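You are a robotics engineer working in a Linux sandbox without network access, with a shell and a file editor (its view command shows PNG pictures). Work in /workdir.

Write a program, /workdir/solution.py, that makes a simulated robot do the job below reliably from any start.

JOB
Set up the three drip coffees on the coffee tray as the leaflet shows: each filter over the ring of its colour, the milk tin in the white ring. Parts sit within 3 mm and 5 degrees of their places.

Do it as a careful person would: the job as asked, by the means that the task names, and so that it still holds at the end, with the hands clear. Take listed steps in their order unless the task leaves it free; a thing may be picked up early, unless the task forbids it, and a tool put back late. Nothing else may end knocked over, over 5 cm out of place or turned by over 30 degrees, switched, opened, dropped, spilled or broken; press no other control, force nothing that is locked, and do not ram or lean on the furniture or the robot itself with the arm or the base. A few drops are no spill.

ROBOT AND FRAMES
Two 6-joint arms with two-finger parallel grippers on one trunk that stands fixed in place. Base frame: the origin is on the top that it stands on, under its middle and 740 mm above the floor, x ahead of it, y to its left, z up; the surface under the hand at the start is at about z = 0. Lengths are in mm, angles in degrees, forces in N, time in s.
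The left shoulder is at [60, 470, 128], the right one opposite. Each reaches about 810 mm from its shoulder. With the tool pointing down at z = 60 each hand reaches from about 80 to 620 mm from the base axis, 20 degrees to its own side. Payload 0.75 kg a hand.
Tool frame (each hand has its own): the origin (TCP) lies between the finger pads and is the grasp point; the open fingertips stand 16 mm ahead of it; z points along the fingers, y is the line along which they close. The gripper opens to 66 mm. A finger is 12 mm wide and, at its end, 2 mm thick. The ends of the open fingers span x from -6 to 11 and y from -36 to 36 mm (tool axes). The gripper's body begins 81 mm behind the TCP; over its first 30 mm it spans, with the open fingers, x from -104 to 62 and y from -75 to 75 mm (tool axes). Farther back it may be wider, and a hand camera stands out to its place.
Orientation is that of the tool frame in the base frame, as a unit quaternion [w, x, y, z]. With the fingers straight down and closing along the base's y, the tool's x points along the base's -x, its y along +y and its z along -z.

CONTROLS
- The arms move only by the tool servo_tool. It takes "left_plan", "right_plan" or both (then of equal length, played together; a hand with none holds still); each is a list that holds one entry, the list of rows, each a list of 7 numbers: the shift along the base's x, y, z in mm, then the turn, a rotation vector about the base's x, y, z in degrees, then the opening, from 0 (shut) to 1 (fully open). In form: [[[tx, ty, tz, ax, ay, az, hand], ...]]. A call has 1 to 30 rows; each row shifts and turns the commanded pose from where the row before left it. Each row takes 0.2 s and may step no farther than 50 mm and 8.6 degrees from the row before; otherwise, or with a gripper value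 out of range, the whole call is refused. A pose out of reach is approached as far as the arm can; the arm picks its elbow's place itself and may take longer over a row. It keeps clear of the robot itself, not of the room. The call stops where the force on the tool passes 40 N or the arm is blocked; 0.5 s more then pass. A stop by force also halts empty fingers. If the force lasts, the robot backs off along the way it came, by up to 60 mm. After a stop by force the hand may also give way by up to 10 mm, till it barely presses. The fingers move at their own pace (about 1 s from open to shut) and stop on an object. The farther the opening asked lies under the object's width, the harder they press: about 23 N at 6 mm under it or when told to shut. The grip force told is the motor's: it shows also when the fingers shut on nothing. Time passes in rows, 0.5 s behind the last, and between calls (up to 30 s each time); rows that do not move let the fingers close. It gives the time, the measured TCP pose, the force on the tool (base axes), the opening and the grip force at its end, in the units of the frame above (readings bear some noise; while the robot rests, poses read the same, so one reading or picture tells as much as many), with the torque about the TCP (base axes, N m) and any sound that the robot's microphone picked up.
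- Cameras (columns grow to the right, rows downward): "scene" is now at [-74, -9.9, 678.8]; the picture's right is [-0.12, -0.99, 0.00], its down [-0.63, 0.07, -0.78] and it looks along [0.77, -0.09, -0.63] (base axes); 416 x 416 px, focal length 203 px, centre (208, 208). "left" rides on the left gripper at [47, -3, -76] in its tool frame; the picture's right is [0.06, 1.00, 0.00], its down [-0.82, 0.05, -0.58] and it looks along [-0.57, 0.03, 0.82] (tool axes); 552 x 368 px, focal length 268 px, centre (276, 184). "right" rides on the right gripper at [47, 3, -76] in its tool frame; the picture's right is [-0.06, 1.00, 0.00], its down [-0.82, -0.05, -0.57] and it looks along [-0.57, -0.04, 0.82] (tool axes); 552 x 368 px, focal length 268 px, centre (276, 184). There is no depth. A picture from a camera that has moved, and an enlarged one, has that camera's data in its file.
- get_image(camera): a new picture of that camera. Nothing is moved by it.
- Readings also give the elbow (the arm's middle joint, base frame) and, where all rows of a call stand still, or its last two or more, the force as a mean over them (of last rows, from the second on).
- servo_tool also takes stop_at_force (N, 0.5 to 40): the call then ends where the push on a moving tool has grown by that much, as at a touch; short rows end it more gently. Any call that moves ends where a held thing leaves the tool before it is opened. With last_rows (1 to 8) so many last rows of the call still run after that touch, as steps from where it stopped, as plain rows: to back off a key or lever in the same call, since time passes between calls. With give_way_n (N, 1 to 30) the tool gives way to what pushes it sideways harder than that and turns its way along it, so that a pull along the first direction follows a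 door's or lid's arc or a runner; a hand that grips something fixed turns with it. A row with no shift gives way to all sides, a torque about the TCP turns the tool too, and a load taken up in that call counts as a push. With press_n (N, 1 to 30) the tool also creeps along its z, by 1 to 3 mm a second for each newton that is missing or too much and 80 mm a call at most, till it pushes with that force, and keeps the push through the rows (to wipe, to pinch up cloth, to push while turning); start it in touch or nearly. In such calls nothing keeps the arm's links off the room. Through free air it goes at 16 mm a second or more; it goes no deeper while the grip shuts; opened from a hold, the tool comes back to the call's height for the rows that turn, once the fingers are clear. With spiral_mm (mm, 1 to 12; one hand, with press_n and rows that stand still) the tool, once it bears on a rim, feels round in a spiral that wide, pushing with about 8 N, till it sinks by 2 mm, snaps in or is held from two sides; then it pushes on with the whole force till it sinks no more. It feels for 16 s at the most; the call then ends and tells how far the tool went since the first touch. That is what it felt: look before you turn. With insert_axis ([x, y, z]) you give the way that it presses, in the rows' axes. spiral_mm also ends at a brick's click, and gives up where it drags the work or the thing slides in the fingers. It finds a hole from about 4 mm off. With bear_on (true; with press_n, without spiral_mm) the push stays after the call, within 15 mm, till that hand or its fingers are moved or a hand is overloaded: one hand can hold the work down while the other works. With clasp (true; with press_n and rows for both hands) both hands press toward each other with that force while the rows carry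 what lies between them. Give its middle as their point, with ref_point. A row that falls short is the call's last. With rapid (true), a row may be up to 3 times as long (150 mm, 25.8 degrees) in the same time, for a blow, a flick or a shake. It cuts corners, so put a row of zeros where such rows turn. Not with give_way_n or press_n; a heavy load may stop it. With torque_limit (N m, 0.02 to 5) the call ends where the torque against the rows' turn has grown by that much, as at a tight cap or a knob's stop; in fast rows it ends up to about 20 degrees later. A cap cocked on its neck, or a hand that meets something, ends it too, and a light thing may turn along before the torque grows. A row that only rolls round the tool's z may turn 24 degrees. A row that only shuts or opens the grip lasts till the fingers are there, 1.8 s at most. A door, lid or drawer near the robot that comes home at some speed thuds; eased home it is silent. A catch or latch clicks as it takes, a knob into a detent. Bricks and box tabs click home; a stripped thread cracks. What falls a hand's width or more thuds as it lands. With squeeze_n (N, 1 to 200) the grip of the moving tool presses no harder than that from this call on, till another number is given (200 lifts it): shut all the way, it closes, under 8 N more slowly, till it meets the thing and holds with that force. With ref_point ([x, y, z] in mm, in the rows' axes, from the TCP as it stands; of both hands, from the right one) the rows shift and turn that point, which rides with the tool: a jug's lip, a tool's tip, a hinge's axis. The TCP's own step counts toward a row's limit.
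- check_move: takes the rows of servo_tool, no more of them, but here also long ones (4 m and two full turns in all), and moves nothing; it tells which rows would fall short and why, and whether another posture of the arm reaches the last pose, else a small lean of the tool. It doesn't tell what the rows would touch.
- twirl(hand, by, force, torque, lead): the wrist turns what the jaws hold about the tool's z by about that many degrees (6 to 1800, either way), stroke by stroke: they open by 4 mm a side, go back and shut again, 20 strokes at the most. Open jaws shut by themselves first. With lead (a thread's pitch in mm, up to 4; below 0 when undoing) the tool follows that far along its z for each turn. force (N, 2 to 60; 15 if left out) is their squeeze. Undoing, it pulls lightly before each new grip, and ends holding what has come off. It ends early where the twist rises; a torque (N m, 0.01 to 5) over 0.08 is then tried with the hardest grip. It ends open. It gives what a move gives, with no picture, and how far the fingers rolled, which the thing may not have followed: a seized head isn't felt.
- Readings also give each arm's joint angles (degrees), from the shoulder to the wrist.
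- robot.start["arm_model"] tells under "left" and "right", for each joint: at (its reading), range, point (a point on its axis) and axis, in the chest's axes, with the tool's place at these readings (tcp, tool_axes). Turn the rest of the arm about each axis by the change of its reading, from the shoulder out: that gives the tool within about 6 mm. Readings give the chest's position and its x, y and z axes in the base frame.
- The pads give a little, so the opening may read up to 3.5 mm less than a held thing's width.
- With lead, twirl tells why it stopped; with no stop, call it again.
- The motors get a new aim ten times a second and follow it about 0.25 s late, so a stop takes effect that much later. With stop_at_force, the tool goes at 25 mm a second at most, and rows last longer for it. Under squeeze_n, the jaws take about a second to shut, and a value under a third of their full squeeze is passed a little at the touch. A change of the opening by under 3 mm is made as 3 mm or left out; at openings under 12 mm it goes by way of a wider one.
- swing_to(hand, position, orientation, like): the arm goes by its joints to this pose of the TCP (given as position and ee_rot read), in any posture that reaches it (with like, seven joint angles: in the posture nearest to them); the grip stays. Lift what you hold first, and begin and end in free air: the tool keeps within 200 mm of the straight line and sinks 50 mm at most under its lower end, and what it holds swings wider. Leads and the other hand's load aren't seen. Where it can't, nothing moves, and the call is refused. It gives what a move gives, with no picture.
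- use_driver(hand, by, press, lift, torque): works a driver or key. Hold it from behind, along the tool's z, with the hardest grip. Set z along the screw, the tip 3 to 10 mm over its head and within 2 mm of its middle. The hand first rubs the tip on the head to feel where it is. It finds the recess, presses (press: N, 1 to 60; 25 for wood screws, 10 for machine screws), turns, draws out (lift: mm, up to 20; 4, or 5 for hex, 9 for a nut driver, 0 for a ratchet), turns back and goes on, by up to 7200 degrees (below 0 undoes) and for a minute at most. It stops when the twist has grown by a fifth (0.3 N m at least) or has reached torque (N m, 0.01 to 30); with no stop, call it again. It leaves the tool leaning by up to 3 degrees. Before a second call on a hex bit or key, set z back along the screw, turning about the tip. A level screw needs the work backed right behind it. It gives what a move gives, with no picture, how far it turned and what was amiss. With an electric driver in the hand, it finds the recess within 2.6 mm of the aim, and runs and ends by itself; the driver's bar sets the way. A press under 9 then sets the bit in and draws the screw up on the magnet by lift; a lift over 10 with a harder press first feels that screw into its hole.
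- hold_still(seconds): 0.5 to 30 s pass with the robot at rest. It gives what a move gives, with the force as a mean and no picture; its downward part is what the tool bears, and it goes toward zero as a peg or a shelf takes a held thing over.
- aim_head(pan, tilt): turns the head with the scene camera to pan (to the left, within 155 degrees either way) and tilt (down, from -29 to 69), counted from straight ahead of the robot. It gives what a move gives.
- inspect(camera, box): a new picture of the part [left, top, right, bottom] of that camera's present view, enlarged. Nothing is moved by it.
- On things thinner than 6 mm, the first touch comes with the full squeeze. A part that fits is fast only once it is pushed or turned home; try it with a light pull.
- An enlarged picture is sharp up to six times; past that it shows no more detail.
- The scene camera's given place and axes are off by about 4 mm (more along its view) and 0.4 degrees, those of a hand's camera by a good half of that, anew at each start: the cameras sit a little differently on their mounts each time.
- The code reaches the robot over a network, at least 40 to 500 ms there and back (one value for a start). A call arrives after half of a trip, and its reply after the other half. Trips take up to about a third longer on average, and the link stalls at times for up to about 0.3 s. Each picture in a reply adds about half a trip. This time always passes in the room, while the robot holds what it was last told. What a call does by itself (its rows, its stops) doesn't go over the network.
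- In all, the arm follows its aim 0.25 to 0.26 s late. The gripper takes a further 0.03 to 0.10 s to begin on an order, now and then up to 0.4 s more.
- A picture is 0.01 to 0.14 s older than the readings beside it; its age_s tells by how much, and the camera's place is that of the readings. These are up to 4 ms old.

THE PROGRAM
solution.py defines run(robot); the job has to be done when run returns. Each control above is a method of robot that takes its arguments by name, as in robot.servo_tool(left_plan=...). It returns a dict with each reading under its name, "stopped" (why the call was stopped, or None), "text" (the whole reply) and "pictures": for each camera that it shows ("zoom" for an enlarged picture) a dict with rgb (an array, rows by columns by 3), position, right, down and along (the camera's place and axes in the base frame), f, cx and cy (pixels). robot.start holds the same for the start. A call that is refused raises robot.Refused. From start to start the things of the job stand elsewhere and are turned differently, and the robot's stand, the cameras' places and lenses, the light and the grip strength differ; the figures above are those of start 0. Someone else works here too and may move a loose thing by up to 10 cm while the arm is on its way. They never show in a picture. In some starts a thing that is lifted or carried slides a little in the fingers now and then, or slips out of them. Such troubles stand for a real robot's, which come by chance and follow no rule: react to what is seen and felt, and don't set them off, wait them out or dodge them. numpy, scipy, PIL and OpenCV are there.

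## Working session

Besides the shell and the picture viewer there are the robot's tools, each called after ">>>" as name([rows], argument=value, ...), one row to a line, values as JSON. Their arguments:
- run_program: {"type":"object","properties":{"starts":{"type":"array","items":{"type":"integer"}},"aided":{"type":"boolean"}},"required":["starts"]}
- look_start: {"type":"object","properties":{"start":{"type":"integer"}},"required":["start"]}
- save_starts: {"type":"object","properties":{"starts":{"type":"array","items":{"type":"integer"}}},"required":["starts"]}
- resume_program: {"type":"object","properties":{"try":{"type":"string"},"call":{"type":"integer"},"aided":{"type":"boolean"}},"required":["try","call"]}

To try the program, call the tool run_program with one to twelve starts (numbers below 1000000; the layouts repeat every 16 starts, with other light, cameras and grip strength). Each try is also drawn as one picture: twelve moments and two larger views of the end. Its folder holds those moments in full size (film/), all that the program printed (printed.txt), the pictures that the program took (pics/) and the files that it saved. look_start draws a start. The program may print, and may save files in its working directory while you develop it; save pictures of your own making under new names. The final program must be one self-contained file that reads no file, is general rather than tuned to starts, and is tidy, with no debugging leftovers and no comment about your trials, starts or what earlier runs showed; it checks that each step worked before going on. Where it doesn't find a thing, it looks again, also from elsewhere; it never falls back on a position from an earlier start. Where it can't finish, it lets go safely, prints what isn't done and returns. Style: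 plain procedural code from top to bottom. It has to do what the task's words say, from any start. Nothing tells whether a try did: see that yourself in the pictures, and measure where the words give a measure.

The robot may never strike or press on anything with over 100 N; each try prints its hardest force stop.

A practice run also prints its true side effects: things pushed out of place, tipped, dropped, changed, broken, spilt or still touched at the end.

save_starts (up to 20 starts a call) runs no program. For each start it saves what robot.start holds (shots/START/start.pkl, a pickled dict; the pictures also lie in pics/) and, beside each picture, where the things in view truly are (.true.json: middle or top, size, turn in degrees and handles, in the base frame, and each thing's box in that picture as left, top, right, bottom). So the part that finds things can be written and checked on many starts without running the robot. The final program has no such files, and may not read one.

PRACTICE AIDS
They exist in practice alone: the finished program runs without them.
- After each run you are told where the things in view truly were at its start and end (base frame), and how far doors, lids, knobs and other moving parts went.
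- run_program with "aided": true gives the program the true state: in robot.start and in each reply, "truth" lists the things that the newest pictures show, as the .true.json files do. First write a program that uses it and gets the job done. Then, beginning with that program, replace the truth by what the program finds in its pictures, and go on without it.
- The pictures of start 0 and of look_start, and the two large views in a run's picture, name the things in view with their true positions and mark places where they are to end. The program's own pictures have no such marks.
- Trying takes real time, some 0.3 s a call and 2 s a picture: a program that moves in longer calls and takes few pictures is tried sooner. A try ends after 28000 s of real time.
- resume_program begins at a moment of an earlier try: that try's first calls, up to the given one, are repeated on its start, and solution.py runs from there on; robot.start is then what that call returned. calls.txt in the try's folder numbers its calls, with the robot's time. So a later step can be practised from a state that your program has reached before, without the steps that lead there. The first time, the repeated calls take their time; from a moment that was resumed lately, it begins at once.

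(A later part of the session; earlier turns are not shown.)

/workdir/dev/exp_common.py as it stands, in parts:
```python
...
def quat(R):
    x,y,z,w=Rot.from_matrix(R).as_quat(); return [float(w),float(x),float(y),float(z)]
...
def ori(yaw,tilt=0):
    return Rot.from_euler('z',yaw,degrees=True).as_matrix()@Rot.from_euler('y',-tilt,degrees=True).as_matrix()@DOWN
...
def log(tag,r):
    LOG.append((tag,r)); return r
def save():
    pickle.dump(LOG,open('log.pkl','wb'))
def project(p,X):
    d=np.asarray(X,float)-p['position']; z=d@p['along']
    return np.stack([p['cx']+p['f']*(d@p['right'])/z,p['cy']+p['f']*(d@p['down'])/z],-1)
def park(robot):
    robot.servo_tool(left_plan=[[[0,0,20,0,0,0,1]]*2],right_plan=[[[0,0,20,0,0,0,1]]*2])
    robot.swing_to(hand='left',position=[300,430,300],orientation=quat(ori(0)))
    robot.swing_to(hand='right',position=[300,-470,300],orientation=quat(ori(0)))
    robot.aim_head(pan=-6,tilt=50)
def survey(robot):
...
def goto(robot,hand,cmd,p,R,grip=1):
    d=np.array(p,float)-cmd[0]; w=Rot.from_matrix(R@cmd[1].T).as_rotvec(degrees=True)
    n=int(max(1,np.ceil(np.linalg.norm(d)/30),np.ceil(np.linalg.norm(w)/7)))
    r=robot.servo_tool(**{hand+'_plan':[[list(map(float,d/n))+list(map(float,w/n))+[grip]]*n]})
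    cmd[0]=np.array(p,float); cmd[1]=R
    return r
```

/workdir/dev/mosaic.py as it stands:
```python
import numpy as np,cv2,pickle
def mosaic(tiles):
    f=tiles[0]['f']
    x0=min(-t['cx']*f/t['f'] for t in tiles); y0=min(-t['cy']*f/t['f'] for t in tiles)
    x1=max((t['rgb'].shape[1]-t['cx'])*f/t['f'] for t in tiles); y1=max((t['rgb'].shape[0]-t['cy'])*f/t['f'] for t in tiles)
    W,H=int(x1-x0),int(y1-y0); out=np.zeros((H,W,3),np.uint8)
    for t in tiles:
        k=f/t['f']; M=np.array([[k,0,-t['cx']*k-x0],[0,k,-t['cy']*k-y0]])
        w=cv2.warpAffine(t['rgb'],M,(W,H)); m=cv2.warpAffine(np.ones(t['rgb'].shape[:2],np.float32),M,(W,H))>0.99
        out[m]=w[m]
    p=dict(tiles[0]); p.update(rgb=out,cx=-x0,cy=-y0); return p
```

View /workdir/viz/a.png

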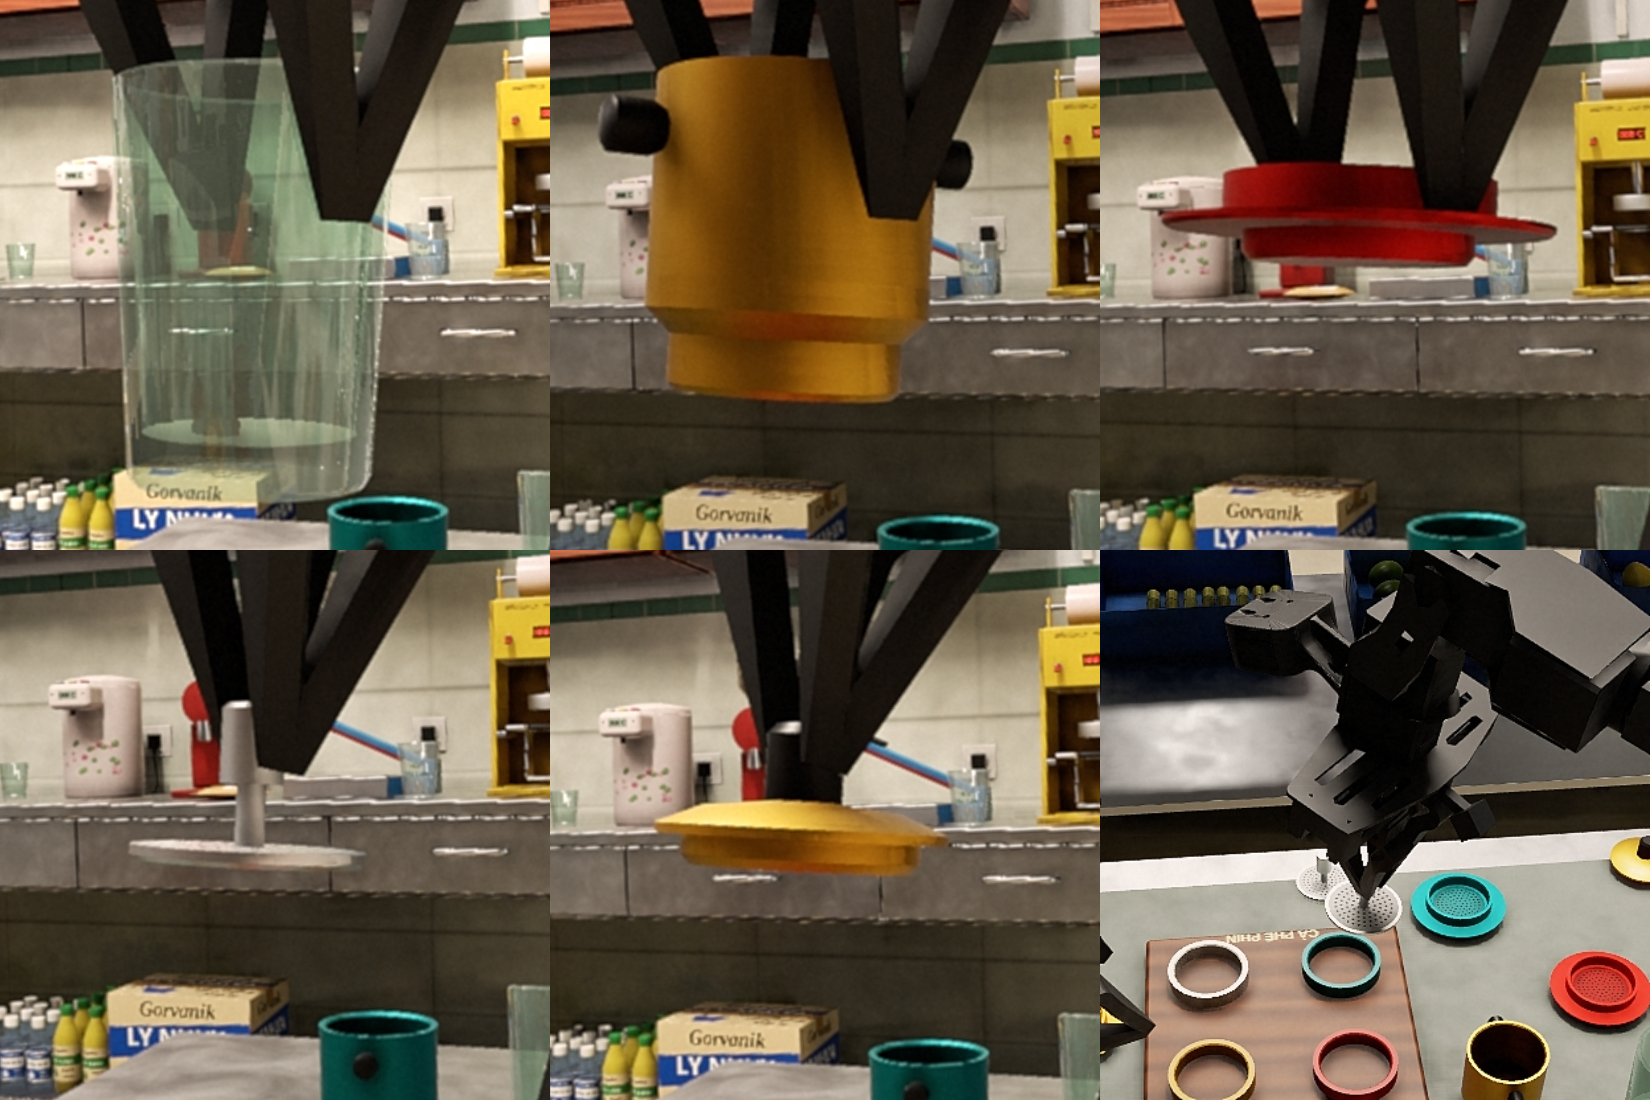

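```bash
cd /workdir; cat > src/a_head.py <<'EOF'
"""Sets up three drip coffees on the coffee tray, in the order of the leaflet.

Every part is a turned shape of known profile. Its outline is fitted to the edges in
the head camera's enlarged pictures and in the hand cameras' pictures. The same fits
tell where a hand truly is and how a part sits in the fingers.
Lengths are in mm; angles are in radians unless a name or a comment says degrees.
"""
import itertools

import cv2
import numpy as np
from scipy.spatial.transform import Rotation

UP = np.array([0.0, 0.0, 1.0])
DEG = np.pi / 180

EOF
cat > src/b_shapes.py <<'EOF'
# ---------------------------------------------------------------- the parts

# Profiles as (radius, height). "solid" is the cut through the material, "rims" are the
# circles that show as edges, and "walls" are the faces that show as side outlines.
SHAPES = {
    "glass": {
        "solid": [(0, 0), (25, 0), (29, 80), (26.5, 80), (22, 12), (0, 12)],
        "rims": [(29, 80), (26.5, 80), (25, 1), (22, 12)],
        "walls": [(25, 1, 29, 80)]},
    "tin": {
        "solid": [(0, 0), (25, 0), (25, 52), (0, 52)],
        "rims": [(25, 51.5), (25, 0.5)],
        "walls": [(25, 1, 25, 51)]},
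    "plate": {
        "solid": [(0, 0), (23.3, 0), (23.3, 7), (40, 7), (40, 9), (28, 9), (28, 17), (25, 17),
                  (25, 9), (0, 9)],
        "rims": [(40, 9), (28, 17), (25, 17), (28, 9), (25, 9)],
        "walls": []},
    "chamber": {
        "solid": [(0, 0), (23.5, 0), (23.5, 11), (28.5, 16), (28.5, 62), (26, 62), (26, 22),
                  (0, 22)],
        "rims": [(28.5, 62), (26, 62), (28.5, 16), (23.5, 1)],
        "walls": [(28.5, 16, 28.5, 62)]},
    "disc": {
        "solid": [(0, 0), (24, 0), (24, 3), (3, 3), (3, 16), (6, 16), (6, 32), (0, 32)],
        "rims": [(24, 2.5), (6, 31.5), (6, 16)],
        "walls": [(6, 16, 6, 31), (3, 3, 3, 16)]},
    "lid": {
        "solid": [(0, 0), (24.3, 0), (24.3, 6), (30, 6), (30, 7.5), (20, 13), (7.5, 15),
                  (7.5, 29), (0, 29)],
        "rims": [(30, 7), (7.5, 28.5), (7.5, 15)],
        "walls": [(7.5, 15, 7.5, 28)]},
    "handle": {
        "solid": [(0, 28), (5.5, 28), (5.5, 40), (0, 40)],
        "rims": [(5.5, 39.5), (5.5, 28.3)],
        "walls": [(5.5, 29, 5.5, 39)]},
    "ring": {
        "solid": [(27, 0), (31, 0), (31, 10), (27, 10)],
        "rims": [(31, 10), (27, 10), (31, 0), (27, 0)],
        "walls": []},
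}
HANDLE_HEIGHT = 50.0
GRID = 4


def solid_map(profile):
    """The profile as a bitmap over (height, radius), a little shrunk."""
    bitmap = np.zeros((100 * GRID, 100 * GRID), np.uint8)
    cv2.fillPoly(bitmap, [np.int32(np.array(profile) * GRID + [0, 4 * GRID])], 1)
    return cv2.erode(bitmap, np.ones((5, 5), np.uint8)) > 0


SOLIDS = {kind: solid_map(shape["solid"]) for kind, shape in SHAPES.items()}
HEIGHT = {kind: max(z for _, z in shape["solid"]) for kind, shape in SHAPES.items()}
RADIUS = {kind: max(r for r, _ in shape["solid"]) for kind, shape in SHAPES.items()}


def turn(vector):
    return Rotation.from_rotvec(vector).as_matrix()


def turn_of(matrix):
    return Rotation.from_matrix(matrix).as_rotvec()


def about_z(angle):
    c, s = np.cos(angle), np.sin(angle)
    return np.array([[c, -s, 0], [s, c, 0], [0, 0, 1.0]])


def about_y(angle):
    c, s = np.cos(angle), np.sin(angle)
    return np.array([[c, 0, s], [0, 1.0, 0], [-s, 0, c]])


def unit(vectors):
    return vectors / np.maximum(np.linalg.norm(vectors, axis=-1, keepdims=True), 1e-9)


def new_part(kind, colour, position, rotation=None):
    """A part's place "p" is the middle of its underside, and "R" holds its axes."""
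    return {"kind": kind, "colour": colour, "p": np.array(position, float),
            "R": np.eye(3) if rotation is None else np.array(rotation, float)}


def pieces_of(part):
    """The turned shapes that make up a part, each as (kind, origin, axes)."""
    pieces = [(part["kind"], part["p"], part["R"])]
    if part["kind"] == "chamber" and part.get("handles"):
        hub = part["p"] + HANDLE_HEIGHT * part["R"][:, 2]
        pieces += [("handle", hub, part["R"] @ about_y(side * np.pi / 2)) for side in (1, -1)]
    return pieces


def outline(part, eye, spacing):
    """Points and tangents of all the edges of a part, as seen from the eye."""
    points, tangents, curves = [], [], []
    for kind, origin, axes in pieces_of(part):
        ex, ey, ez = (eye - origin) @ axes
        own_points, own_tangents = [], []
        for r, z in SHAPES[kind]["rims"]:
            a = np.linspace(0, 2 * np.pi, max(8, int(2 * np.pi * r / spacing)), endpoint=False)
            own_points.append(np.c_[r * np.cos(a), r * np.sin(a), np.full(len(a), z)])
            own_tangents.append(np.c_[-np.sin(a), np.cos(a), np.zeros(len(a))])
            curves += [(kind, r, z)] * len(a)
        for r0, z0, r1, z1 in SHAPES[kind]["walls"]:
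            cosine = (r0 + (r1 - r0) / (z1 - z0) * (ez - z0)) / max(np.hypot(ex, ey), 1e-6)
            if abs(cosine) > 0.9:
                continue
            count = max(2, int((z1 - z0) / spacing))
            for side in (1, -1):
                a = np.arctan2(ey, ex) + side * np.arccos(cosine)
                foot = np.array([r0 * np.cos(a), r0 * np.sin(a), z0])
                run = np.array([r1 * np.cos(a), r1 * np.sin(a), z1]) - foot
                own_points.append(foot + np.outer((np.arange(count) + 0.5) / count, run))
                own_tangents.append(np.tile(unit(run), (count, 1)))
                curves += [(kind, r0, -1)] * count
        points.append(np.vstack(own_points) @ axes.T + origin)
        tangents.append(np.vstack(own_tangents) @ axes.T)
    part["_curves"] = curves
    return np.vstack(points), np.vstack(tangents)


def hidden_by_parts(points, eye, parts):
    """Which of the points an opaque part hides from the eye."""
    hidden = np.zeros(len(points), bool)
    rays = unit(eye - points)
    for part in parts:
        if part["kind"] == "glass":
            continue
        for kind, origin, axes in pieces_of(part):
            size = np.hypot(RADIUS[kind], HEIGHT[kind] / 2)
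            to_middle = origin + axes[:, 2] * HEIGHT[kind] / 2 - points
            along = np.sum(to_middle * rays, 1)
            half = np.sqrt(np.maximum(size ** 2 - np.sum(to_middle ** 2, 1) + along ** 2, 0))
            near = np.flatnonzero((half > 0) & (along + half > 1) & ~hidden)
            if not len(near):
                continue
            first = np.maximum(along - half, 0.5)[near, None]
            steps = first + np.linspace(0, 1, 90) * ((along + half)[near, None] - first)
            local = (((points[near] - origin) @ axes)[:, None]
                     + steps[..., None] * (rays[near] @ axes)[:, None])
            column = np.minimum(np.hypot(local[..., 0], local[..., 1]), 99) * GRID
            row = np.clip(local[..., 2] + 4, 0, 99) * GRID
            hidden[near] = SOLIDS[kind][row.astype(int), column.astype(int)].any(1)
    return hidden


EOF
cat > src/c_vision.py <<'EOF'
# ---------------------------------------------------------------- pictures and edge fits

def view_of(picture):
    """A picture made ready for edge searches. The columns of "R" are the camera's axes."""
    left, _, right = np.linalg.svd(np.array([picture[k] for k in ("right", "down", "along")]).T)
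    rgb = picture["rgb"]
    tones = cv2.GaussianBlur(100 * np.log(rgb.astype(np.float32) + 60), (0, 0), 0.7)
    return {"rgb": rgb, "tones": tones, "p": np.array(picture["position"], float),
            "R": left @ right, "f": picture["f"], "blocks": [],
            "centre": np.array([picture["cx"], picture["cy"]]) - 0.5}


def project(view, points):
    local = (np.asarray(points, float) - view["p"]) @ view["R"]
    return view["centre"] + view["f"] * local[..., :2] / np.maximum(local[..., 2:], 1.0)


def inside(view, pixels, margin):
    height, width = view["rgb"].shape[:2]
    return ((pixels >= margin).all(-1) & (pixels[..., 0] < width - 1 - margin)
            & (pixels[..., 1] < height - 1 - margin))


def hidden_by_blocks(points, eye, blocks):
    """Which points lie behind one of the convex blocks, each given by its faces' planes."""
    hidden = np.zeros(len(points), bool)
    for planes in blocks:
        start = points @ planes[:, :3].T + planes[:, 3]
        change = (planes[:, :3] @ eye + planes[:, 3]) - start
        crossing = -start / np.where(np.abs(change) < 1e-9, 1e-9, change)
        enter = np.where(change < 0, crossing, 0).max(1)
        leave = np.where(change >= 0, crossing, 1).min(1)
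        hidden |= np.maximum(enter, 0) < np.minimum(leave, 1)
    return hidden


def visible_outline(view, part, parts, spacing=None):
    """The part's edge points that this view can show, with their tangents."""
    if spacing is None:
        spacing = np.clip(4 * np.linalg.norm(part["p"] - view["p"]) / view["f"], 1.5, 6)
    points, tangents = outline(part, view["p"], spacing)
    idx = np.arange(len(points))
    keep = inside(view, project(view, points), 3) & ((points - view["p"]) @ view["R"][:, 2] > 20)
    points, tangents, idx = points[keep], tangents[keep], idx[keep]
    keep = ~hidden_by_blocks(points, view["p"], view["blocks"])
    points, tangents, idx = points[keep], tangents[keep], idx[keep]
    others = [other for other in parts if other is not part]
    keep = ~hidden_by_parts(points, view["p"], [part] + others)
    part["_idx"] = idx[keep]
    return points[keep], tangents[keep]


def pixels_and_normals(view, points, tangents):
    pixels = project(view, points)
    along = unit(project(view, points + 0.1 * tangents) - pixels)
    return pixels, np.stack([-along[..., 1], along[..., 0]], -1)


def nearest_edges(view, pixels, normals, reach):
    """For each pixel, the offset along its normal to the likeliest edge, and its strength."""
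    count = int(2 * np.ceil(reach)) + 3
    offsets = np.arange(-count, count + 1) * 0.5
    tones = 0
    for shift in (-1.5, 0, 1.5):
        line = (pixels + shift * normals[:, ::-1] * [1, -1])[:, None] \
            + offsets[:, None] * normals[:, None]
        tones = tones + cv2.remap(view["tones"], np.float32(line), None, cv2.INTER_LINEAR,
                                  borderMode=cv2.BORDER_REPLICATE) / 3
    slope = np.linalg.norm(tones[:, 2:] - tones[:, :-2], axis=2)
    before, here, after = slope[:, :-2], slope[:, 1:-1], slope[:, 2:]
    offsets = offsets[2:-2]
    merit = np.where((here > before) & (here >= after), here / (here + 8), 0)
    merit = merit * np.exp(-(offsets / reach) ** 2)
    best = np.arange(len(pixels)), merit.argmax(1)
    bend = np.minimum(before[best] - 2 * here[best] + after[best], -1e-6)
    offset = offsets[best[1]] + np.clip(0.25 * (before[best] - after[best]) / bend, -0.3, 0.3)
    return offset, np.where(merit[best] > 0, here[best] ** 2 / (here[best] ** 2 + 12), 0)


def shift_body(body, twist, pivot):
    """Shifts a part or a view by twist[:3] and turns it about the pivot by twist[3:]."""
    rotation = turn(twist[3:])
    body["p"] = pivot + rotation @ (body["p"] - pivot) + twist[:3]
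    body["R"] = rotation @ body["R"]


def cross_matrix(v):
    return np.array([[0, -v[2], v[1]], [v[2], 0, -v[0]], [-v[1], v[0], 0]])


def loose(bodies, shift, degrees, pivot):
    """One unknown of a fit: bodies that move as one, and how far they may be off."""
    spread = np.r_[np.broadcast_to(shift, 3), np.broadcast_to(degrees, 3) * DEG]
    return {"bodies": bodies, "pivot": np.array(pivot, float), "twist": np.zeros(6),
            "prior": np.diag(1 / spread ** 2)}


def fit(sightings, unknowns, parts, reaches=(5, 3, 2, 1.5, 1.5)):
    """Moves the unknowns until the outlines of the (view, part) sightings lie on edges.

    Returns, for each sighting, the share of its outline that found an edge and the
    number of its points. Each unknown gets "evidence", what the edges tell about it.
    """
    size = 6 * len(unknowns)
    local = []
    for round_number, reach in enumerate(reaches):
        if round_number in (0, 2):
            local = [visible_outline(view, part, parts) for view, part in sightings]
            local = [((points - part["p"]) @ part["R"], tangents @ part["R"])
                     for (points, tangents), (_, part) in zip(local, sightings)]
        rows, misses, weights, support = [np.zeros((0, size))], [[]], [[]], []
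        for (view, part), (points, tangents) in zip(sightings, local):
            if len(points) < 4:
                support.append((0.0, 0))
                continue
            points, tangents = points @ part["R"].T + part["p"], tangents @ part["R"].T
            pixels, normals = pixels_and_normals(view, points, tangents)
            miss, strength = nearest_edges(view, pixels, normals, reach)
            support.append((np.mean(strength * (np.abs(miss) < 1.0)), len(points)))
            depth = (points - view["p"]) @ view["R"][:, 2]
            outward = np.sum(normals * (pixels - view["centre"]), 1)
            slope = np.c_[view["f"] * normals, -outward] @ view["R"].T / depth[:, None]
            row = np.zeros((len(points), size))
            for k, unknown in enumerate(unknowns):
                sign = (any(body is part for body in unknown["bodies"])
                        - any(body is view for body in unknown["bodies"]))
                if sign:
                    arm = points - unknown["pivot"] - unknown["twist"][:3]
                    row[:, 6 * k:6 * k + 6] = sign * np.c_[slope, np.cross(arm, slope)]
            rows.append(row)
            misses.append(miss)
            weights.append(strength)
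        rows, misses, weights = np.vstack(rows), np.hstack(misses), np.hstack(weights)
        prior = np.zeros((size, size))
        for k, unknown in enumerate(unknowns):
            prior[6 * k:6 * k + 6, 6 * k:6 * k + 6] = unknown["prior"]
        so_far = np.hstack([unknown["twist"] for unknown in unknowns])
        step = np.zeros(size)
        for _ in range(4):
            weight = weights / (1 + ((misses - rows @ step) / (0.4 * reach)) ** 2) ** 2
            evidence = rows.T @ (rows * weight[:, None])
            step = np.linalg.solve(evidence + prior, rows.T @ (weight * misses) - prior @ so_far)
        for k, unknown in enumerate(unknowns):
            own = slice(6 * k, 6 * k + 6)
            for body in unknown["bodies"]:
                shift_body(body, step[own], unknown["pivot"] + unknown["twist"][:3])
            unknown["twist"] = unknown["twist"] + step[own]
            spread = np.linalg.inv(evidence + prior)[own, own]
            unknown["spread"] = spread
    return support


def edge_maps(view, blur):
    """For eight directions, how clearly an edge with that normal lies at each pixel."""
    key = ("maps", blur)
    if key not in view:
        gx = cv2.Sobel(view["tones"], cv2.CV_32F, 1, 0) / 8
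        gy = cv2.Sobel(view["tones"], cv2.CV_32F, 0, 1) / 8
        xx, xy, yy = (gx * gx).sum(2), (gx * gy).sum(2), (gy * gy).sum(2)
        maps = []
        for angle in np.arange(8) * np.pi / 8:
            c, s = np.float32(np.cos(angle)), np.float32(np.sin(angle))
            power = np.maximum(c * c * xx + 2 * c * s * xy + s * s * yy, 0)
            clear = cv2.GaussianBlur(power / (xx + yy + 8) * (power / (xx + yy + 1e-3)) ** 2,
                                     (0, 0), blur)
            maps.append(clear - 0.7 * cv2.blur(clear, (21, 21)))
        view[key] = np.pad(np.array(maps), ((0, 0), (1, 1), (1, 1)))
    return view[key]


def edge_score(view, pixels, normals, blur):
    """The mean edge clarity over the last axis of an array of pixels."""
    maps = edge_maps(view, blur)
    direction = np.rint(np.arctan2(normals[..., 1], normals[..., 0]) * 8 / np.pi).astype(int) % 8
    column = np.clip(pixels[..., 0] + 1.5, 0, maps.shape[2] - 1).astype(int)
    row = np.clip(pixels[..., 1] + 1.5, 0, maps.shape[1] - 1).astype(int)
    return maps[direction, row, column].mean(-1)


def best_twist(view, points, tangents, twists, pivot, blur=1.0):
    """Of many small motions of an outline, the one that lays it best on the edges."""
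    pick = slice(None, None, len(points) // 250 + 1)
    points, tangents = points[pick], tangents[pick]
    _, normals = pixels_and_normals(view, points, tangents)
    scores = []
    for chunk in np.array_split(twists, len(twists) // 2000 + 1):
        moved = (points - pivot) @ turn(chunk[:, 3:]).transpose(0, 2, 1) + pivot
        scores.append(edge_score(view, project(view, moved + chunk[:, None, :3]), normals, blur))
    scores = np.hstack(scores)
    return twists[scores.argmax()], scores.max()


def twist_grid(*axes):
    """All sums of steps along the given (twist of one step, steps to either side) axes."""
    counts = np.array(list(itertools.product(*[range(-n, n + 1) for _, n in axes])))
    return counts @ np.array([step for step, _ in axes], float)


EOF
cat > dev/lib.py <<'EOF'
import glob,pickle,sys,json
sys.path.insert(0,'/workdir/dev')
for _f in sorted(glob.glob('/workdir/src/[a-y]_*.py')): exec(compile(open(_f).read(),_f,'exec'))
np.set_printoptions(precision=2,suppress=True,linewidth=200)
def truth_parts(things):
    out=[]
    for t in things:
        n=t['name']; c=np.array(t['centre'])
        if 'tray' in n:
            for col,dx,dy in (('white',1,1),('teal',1,-1),('gold',-1,1),('red',-1,-1)):
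                out.append(new_part('ring',col,[c[0]+50*dx,c[1]+50*dy,24]))
            continue
        kind=[k for k in ('glass','tin','plate','chamber','disc','lid') if k in n.split()]
        if not kind: continue
        kind=kind[0]; col=n.split()[0] if kind in('plate','chamber','lid') else None
        p=new_part(kind,col,c-[0,0,HEIGHT[kind]/2],about_z(t['yaw']*DEG)); p['tilt']=t['tilt']; p['handles']=True
        out.append(p)
    return out
def draw(view,parts,scale=2,only=None,col=(255,0,255)):
    im=cv2.resize(view['rgb'][:,:,::-1],None,fx=scale,fy=scale,interpolation=cv2.INTER_CUBIC)
    for part in (only or parts):
        P,T=visible_outline(view,part,parts)
        for u in project(view,P):
            x,y=np.rint((u+.5)*scale-.5).astype(int); im[y:y+1+(scale>1),x:x+1+(scale>1)]=col
    return im
EOF
cat > dev/t1.py <<'EOF'
exec(open('dev/lib.py').read())
from mosaic import mosaic
L=pickle.load(open('runs/005_start0/log.pkl','rb'))
v=view_of(mosaic([r['pictures']['zoom'] for t,r in L if t=='tile']))
parts=truth_parts(json.load(open('shots/0/pics/000_scene.true.json'))['things'])+[new_part('tin',None,[397,335,8])]
flat=[p for p in parts if not p.get('tilt')]
PT=[visible_outline(v,p,parts) for p in flat]
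P=np.vstack([a for a,b in PT]);T=np.vstack([b for a,b in PT])
tw,s=best_twist(v,P,T,twist_grid(([1,0,0,0,0,0],15),([0,1,0,0,0,0],15)),v['p']); print(tw,s)
shift_body(v,-tw,v['p'])
u=loose([v],5,0.5,v['p']); print(fit([(v,p) for p in flat],[u],parts)); print(u['twist'][:3],u['twist'][3:]/DEG)
for p in flat:
    u=loose([p],[3,3,.05],[.01,.01,5],p['p']); s=fit([(v,p)],[u],parts); print(p['kind'],p['colour'],u['twist'][:3],np.round(s,2))
im=draw(v,parts,2); cv2.imwrite('viz/a.png',np.vstack([im[380:1200,560:2200],im[380:1200,1800:3440]]))
pickle.dump((parts,v['p'],v['R']),open('/tmp/parts0.pkl','wb'))
EOF
python3 dev/t1.py
```

```text
[6. 6. 0. 0. 0. 0.] 0.3031504
[(np.float32(0.39772895), 185), (np.float32(0.4341848), 183), (np.float32(0.35823464), 200), (np.float32(0.39548904), 201), (np.float32(0.68191206), 245), (np.float32(0.3431981), 247), (np.float32(0.4910295), 71), (np.float32(0.26582184), 86), (np.float32(0.62330323), 285), (np.float32(0.39823794), 241), (np.float32(0.86642253), 248), (np.float32(0.63242966), 72), (np.float32(0.64334613), 77), (np.float32(0.2547875), 264), (np.float32(0.57248086), 231), (np.float32(0.84233034), 211), (np.float32(0.2962048), 81), (np.float32(0.30122402), 115)]
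[ 2.29  2.41 -1.71] [-0.22  0.06 -0.05]
ring white [-0.37  0.39 -0.  ] [[  0.41 185.  ]]
ring teal [ 1.63 -0.61  0.  ] [[  0.6 183. ]]
ring gold [ 0.4  -0.37 -0.  ] [[  0.39 200.  ]]
ring red [-1.5  -0.91  0.  ] [[  0.77 201.  ]]
plate red [-0.84  0.84 -0.  ] [[  0.81 245.  ]]
chamber red [ 0.79  1.54 -0.  ] [[  0.46 248.  ]]
disc None [0.44 1.67 0.  ] [[ 0.7 71. ]]
lid red [3.32 3.77 0.  ] [[ 0.83 85.  ]]
glass None [-0.13 -0.14 -0.  ] [[  0.64 285.  ]]
plate gold [0.97 2.56 0.  ] [[  0.76 240.  ]]
chamber gold [0.23 0.31 0.  ] [[  0.92 248.  ]]
disc None [1.98 0.03 0.  ] [[ 0.94 72.  ]]
lid gold [ 1.7  -0.09  0.  ] [[ 0.8 77. ]]
glass None [1.26 1.76 0.  ] [[  0.37 264.  ]]
plate teal [ 0.04  1.16 -0.  ] [[  0.77 232.  ]]
chamber teal [ 0.2  -0.52 -0.  ] [[  0.85 210.  ]]
lid teal [1.51 0.2  0.  ] [[ 0.32 80.  ]]
tin None [0.51 2.04 0.  ] [[  0.37 115.  ]]
```

View /workdir/viz/a.png

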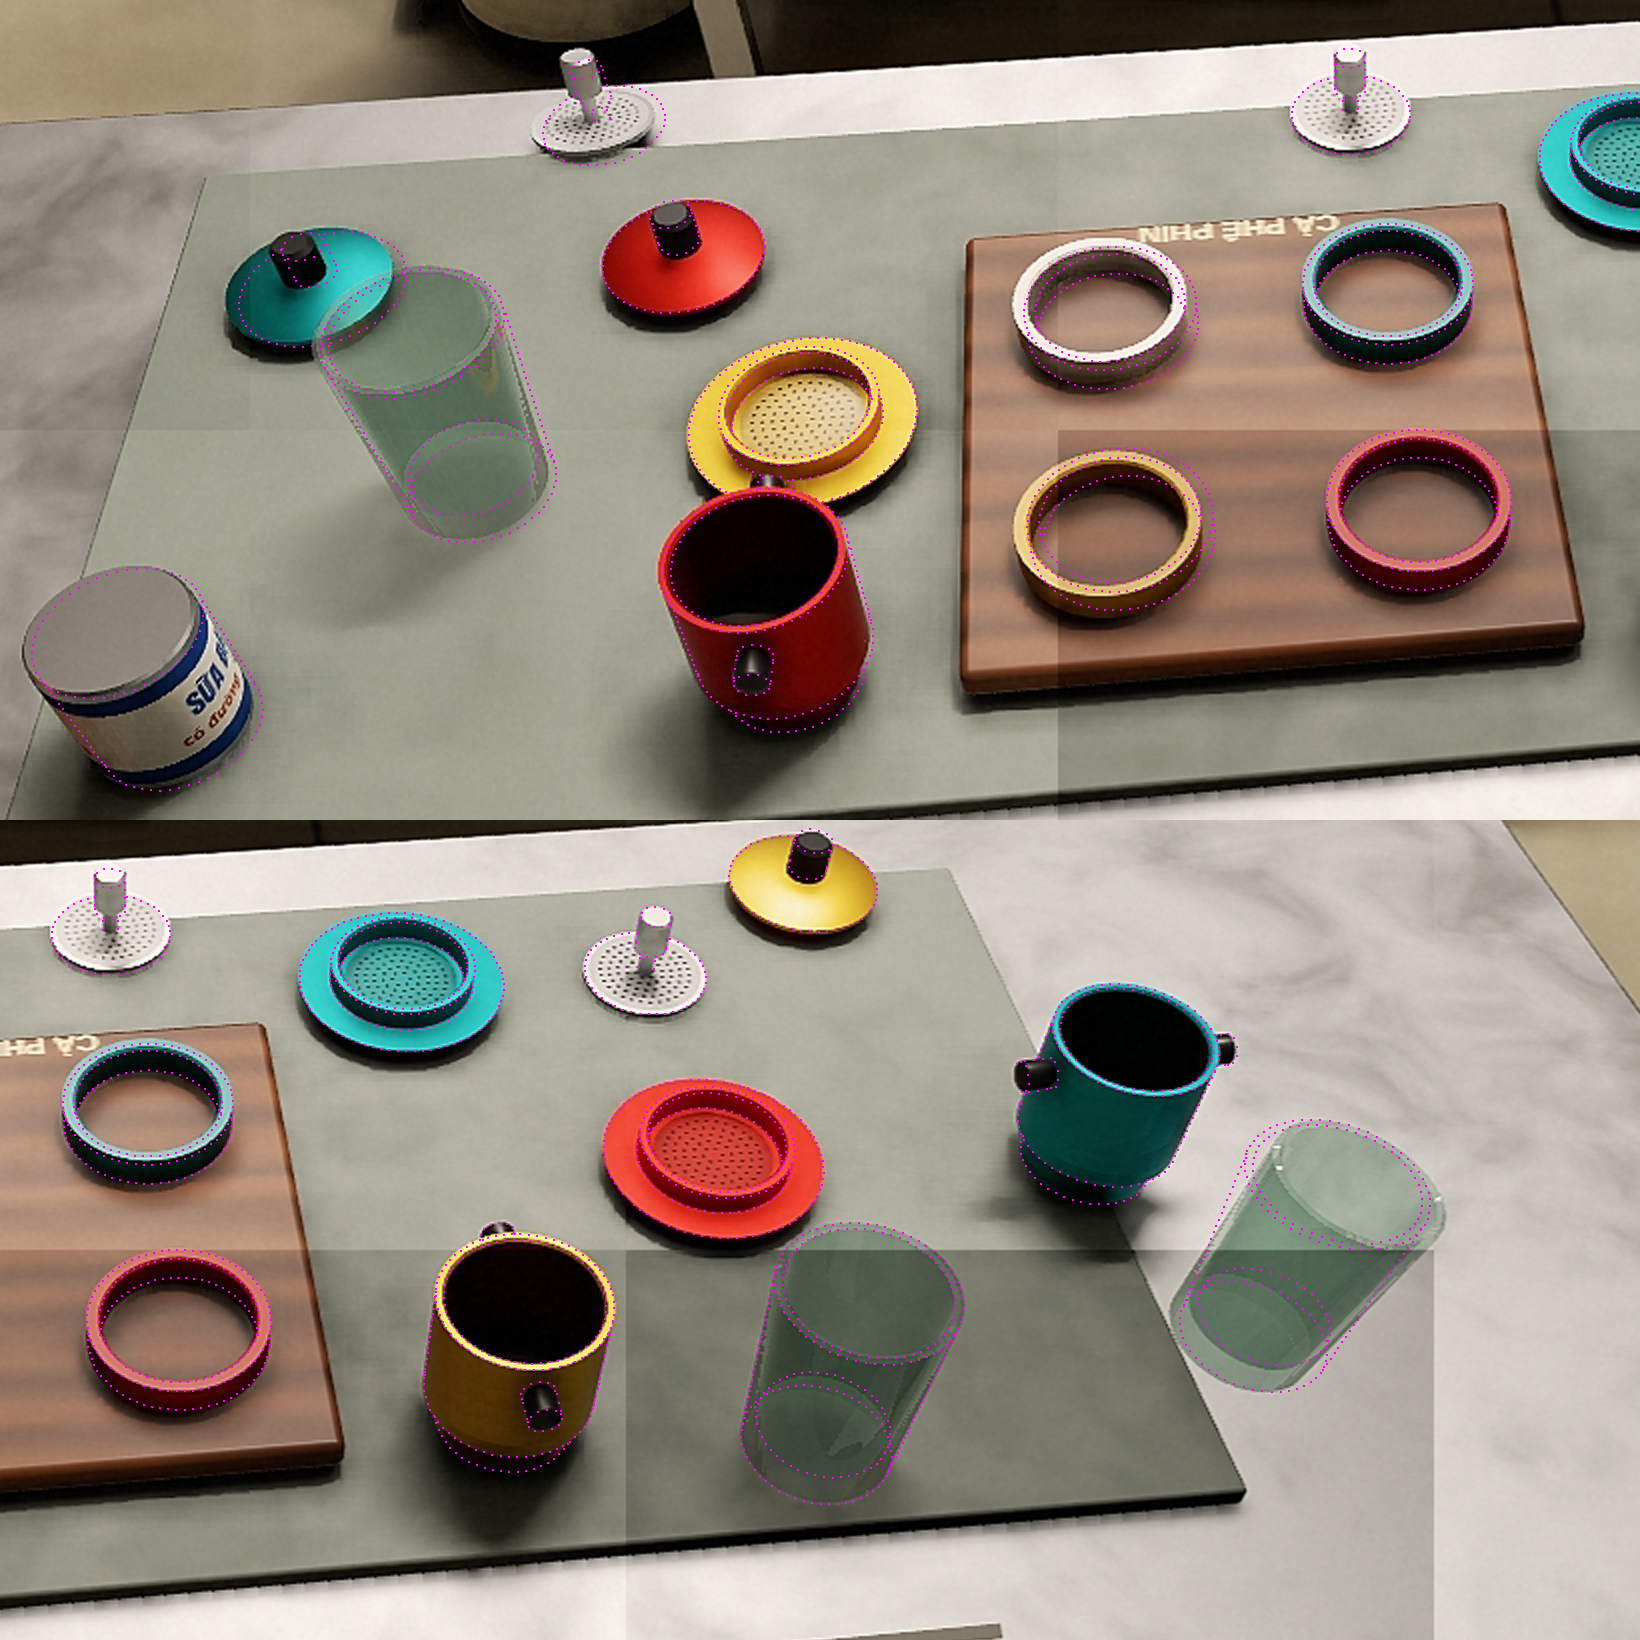

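```bash
cd /workdir; sed -i 's/c\[0\]+50\*dx,c\[1\]+50\*dy/c[0]+52.5*dx,c[1]+52.5*dy/' dev/lib.py; cat > dev/t1.py <<'EOF'
exec(open('dev/lib.py').read())
from mosaic import mosaic
from scipy.optimize import least_squares
L=pickle.load(open('runs/005_start0/log.pkl','rb'))
v=view_of(mosaic([r['pictures']['zoom'] for t,r in L if t=='tile']))
parts=truth_parts(json.load(open('shots/0/pics/000_scene.true.json'))['things'])+[new_part('tin',None,[397,335,8])]
flat=[p for p in parts if not p.get('tilt')]
X=[];U=[]
for p in flat:
    p0=p['p'].copy(); P,T=visible_outline(v,p,parts)
    tw,s=best_twist(v,P,T,twist_grid(([1,0,0,0,0,0],15),([0,1,0,0,0,0],15)),p['p']); shift_body(p,tw,p['p'])
    u=loose([p],[3,3,.05],[.01,.01,5],p['p']); s=fit([(v,p)],[u],parts)
    h=P[:,2].mean()-p0[2]; X.append(p0+[0,0,h]); U.append(project(v,p['p']+[0,0,h])); p['p']=p0
X=np.array(X);U=np.array(U)
def res(x):
    w=dict(v); shift_body(w,x[:6],v['p']); w['f']=v['f']*(1+x[6]); return np.r_[(project(w,X)-U).ravel(),x[:3]/8,x[3:6]/DEG/.8,x[6]*FW]
for FW in (1,1e4):
    r=least_squares(res,np.zeros(7),loss='soft_l1'); print(r.x[:3],r.x[3:6]/DEG,r.x[6]*100, np.std(r.fun))
shift_body(v,r.x[:6],v['p'])
for p in flat:
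    p0=p['p'].copy()
    u=loose([p],[3,3,.05],[.01,.01,5],p['p']); s=fit([(v,p)],[u],parts); print(p['kind'],p['colour'],p['p'],u['twist'][:2],np.round(s,2))
pickle.dump((parts,v['p'],v['R']),open('/tmp/parts0.pkl','wb'))
# hand pictures
import copy
L=pickle.load(open('runs/006_start0/log.pkl','rb'))
ims=[]
for i,(t,r) in enumerate(L):
    if t.startswith(('hover ','hover2','show')):
        w=view_of(L[i+1][1]['pictures']['right']); tcp=np.array(r['right_position']); R0=w['R'].copy(); p0=w['p'].copy()
        use=[p for p in flat if p['kind']!='glass']
        PT=[visible_outline(w,p,parts) for p in use]; P=np.vstack([a for a,b in PT]);T=np.vstack([b for a,b in PT])
        ax=w['R'].T*DEG
        tw,s=best_twist(w,P,T,twist_grid((np.r_[0,0,0,ax[0]*.4],15),(np.r_[0,0,0,ax[1]*.4],15),(np.r_[0,0,0,ax[2]*1],4),(np.r_[w['R'][:,2]*5,0,0,0],2)),w['p'],1.5)
        shift_body(w,-tw,w['p']); u=loose([w],8,3,tcp); sup=fit([(w,p) for p in use],[u],parts,(8,6,4,3,2,1.5,1.5))
        D=w['R']@R0.T; print(t,'%.2f'%s,'dTCP',w['p']+D@(tcp-p0)-tcp,'rot',turn_of(D)/DEG,'sup %.2f'%np.average([a for a,b in sup],weights=[b for a,b in sup]))
        if t.startswith('hover '): ims.append(draw(w,parts,1))
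cv2.imwrite('viz/a.png',np.vstack([np.hstack(ims[:2]),np.hstack(ims[2:4])]))
EOF
python3 dev/t1.py
```

```text
[-3.41 -0.62 -1.86] [-0.52  0.12 -0.13] 0.58681227182643 0.5510952042625947
[ 0.13 -1.14 -5.13] [-0.51  0.16 -0.12] 0.00010327266816443376 0.5665542218898446
ring white [534.3   32.11  24.  ] [-0.2  -0.39] [[  0.62 185.  ]]
ring teal [534.2  -71.97  24.  ] [-0.3   0.53] [[  0.77 185.  ]]
ring gold [430.18  32.11  24.  ] [ 0.68 -0.39] [[  0.67 201.  ]]
ring red [430.02 -71.95  24.  ] [0.52 0.55] [[  0.78 201.  ]]
plate red [ 500.78 -276.5     8.5 ] [-1.22  0.5 ] [[  0.84 247.  ]]
chamber red [397.16 139.16   8.  ] [0.16 0.16] [[  0.92 248.  ]]
disc None [653.86 -68.97   8.  ] [0.86 0.03] [[ 0.77 73.  ]]
lid red [590.52 188.24   8.5 ] [0.52 0.24] [[ 0.85 86.  ]]
glass None [ 375.04 -281.1     8.  ] [ 0.04 -0.1 ] [[  0.59 285.  ]]
plate gold [500.94 138.84   8.5 ] [-1.06 -0.16] [[  0.8 241. ]]
chamber gold [ 397.2  -179.08    8.  ] [ 0.2  -0.08] [[  0.92 248.  ]]
disc None [ 607.92 -277.42    8.  ] [ 0.92 -0.42] [[ 0.93 72.  ]]
lid gold [ 649.62 -352.32    8.5 ] [ 0.62 -0.32] [[ 0.8 77. ]]
glass None [489.21 252.35   8.  ] [0.21 0.35] [[  0.63 265.  ]]
plate teal [ 605.5  -178.67    8.5 ] [-1.5   0.33] [[  0.77 234.  ]]
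chamber teal [ 494.27 -417.39    8.  ] [ 0.27 -0.39] [[  0.83 211.  ]]
lid teal [588.58 324.69   8.5 ] [0.58 0.69] [[ 0.78 81.  ]]
tin None [396.74 335.09   8.  ] [-0.26  0.09] [[  0.81 115.  ]]
hover glass 0.24 dTCP [-1.79 -0.41  5.16] rot [0.76 0.4  2.34] sup 0.50
hover2 glass 0.24 dTCP [-1.52 -0.17  3.67] rot [1.17 0.07 2.15] sup 0.46
show 0.26 dTCP [-1.31 -2.95  5.71] rot [0.6  0.57 3.03] sup 0.63
hover chamber 0.24 dTCP [-2.13  0.56  5.65] rot [0.69 0.79 2.5 ] sup 0.57
hover2 chamber 0.24 dTCP [-2.05  0.45  5.55] rot [0.63 0.69 2.38] sup 0.58
show 0.17 dTCP [-1.15 -3.06  6.16] rot [0.6  0.53 3.02] sup 0.46
hover plate 0.29 dTCP [-2.07  1.28  6.88] rot [0.42 0.61 2.46] sup 0.56
hover2 plate 0.29 dTCP [-2.34  0.07  7.38] rot [0.87 0.78 2.13] sup 0.55
show 0.16 dTCP [-2.16 -3.04  5.63] rot [0.58 0.4  2.96] sup 0.43
hover disc 0.37 dTCP [-2.95 -2.46  7.13] rot [0.75 0.36 3.29] sup 0.73
hover2 disc 0.23 dTCP [-2.06 -1.53  4.17] rot [ 0.5  -0.32  2.29] sup 0.45
show 0.21 dTCP [-3.25 -2.81  4.01] rot [ 0.24 -0.09  2.55] sup 0.48
hover lid 0.42 dTCP [-2.35 -1.85  6.86] rot [0.25 0.46 3.18] sup 0.78
hover2 lid 0.41 dTCP [-4.01 -0.56  3.  ] rot [-0.51 -1.89  1.44] sup 0.61
show 0.22 dTCP [-3.   -2.23  4.22] rot [-0.09 -0.14  2.38] sup 0.48
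```

View /workdir/viz/a.png

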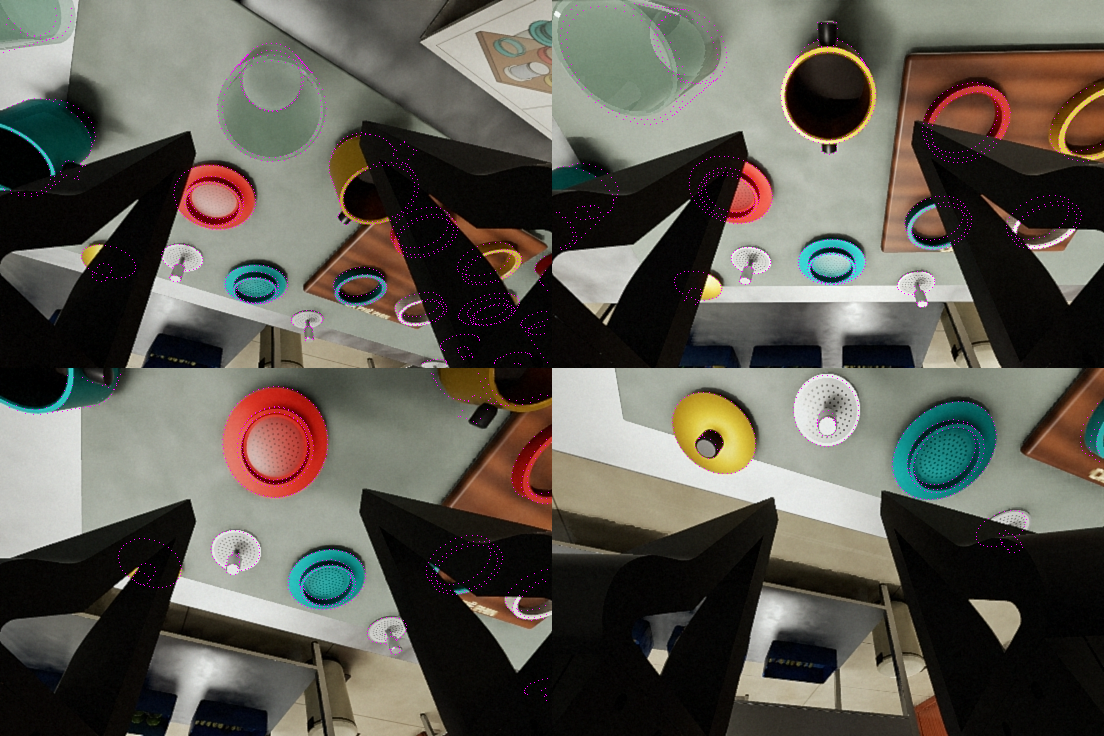

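```bash
cd /workdir; sed -i 's/52\.5/52/g' dev/lib.py; cat dev/exp_common.py > solution.py; cat >> solution.py <<'EOF'
def run(robot):
    park(robot); survey(robot)
    f=robot.start['pictures']['scene']['f']
    poses=[(400,-300,160,25,0),(400,-300,160,95,0),(400,-300,160,-40,15),(480,-430,150,5,10),(410,-110,150,45,10),(410,-110,250,45,20),(500,-110,160,40,25),(500,-110,250,40,30),(420,-10,200,52,28),(580,-150,150,32,35)]
    for h,s,home in (('right',1,[300,-470,300]),('left',-1,[300,430,300])):
        cmd=[np.array(home,float),ori(0)]
        for x,y,z,yaw,tilt in (poses if h=='right' else poses[:1]+poses[2:3]+poses[4:9]):
            log('pose '+h,goto(robot,h,cmd,[x,s*y,z+10],ori(s*yaw,tilt))); log('pic',robot.get_image(camera=h))
        goto(robot,h,cmd,home,ori(0))
    if abs(f-203)<.1:
        robot.swing_to(hand='left',position=[330,130,270],orientation=quat(ori(-75,55)))
        cmd=[np.array([300,-470,300.]),ori(0)]
        for yaw,g in ((15,1),(105,1),(105,0),(60,1)):
            log('grip',goto(robot,'right',cmd,[400,-130,200],ori(yaw,0),g)); robot.servo_tool(right_plan=[[[0,0,0,0,0,0,g]]*4])
            log('lpic',robot.get_image(camera='left'))
            log('lzoom',robot.inspect(camera='left',box=[138,92,414,276]))
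            log('rpic',robot.get_image(camera='right'))
    save()
EOF
```

```text
(no output)
```

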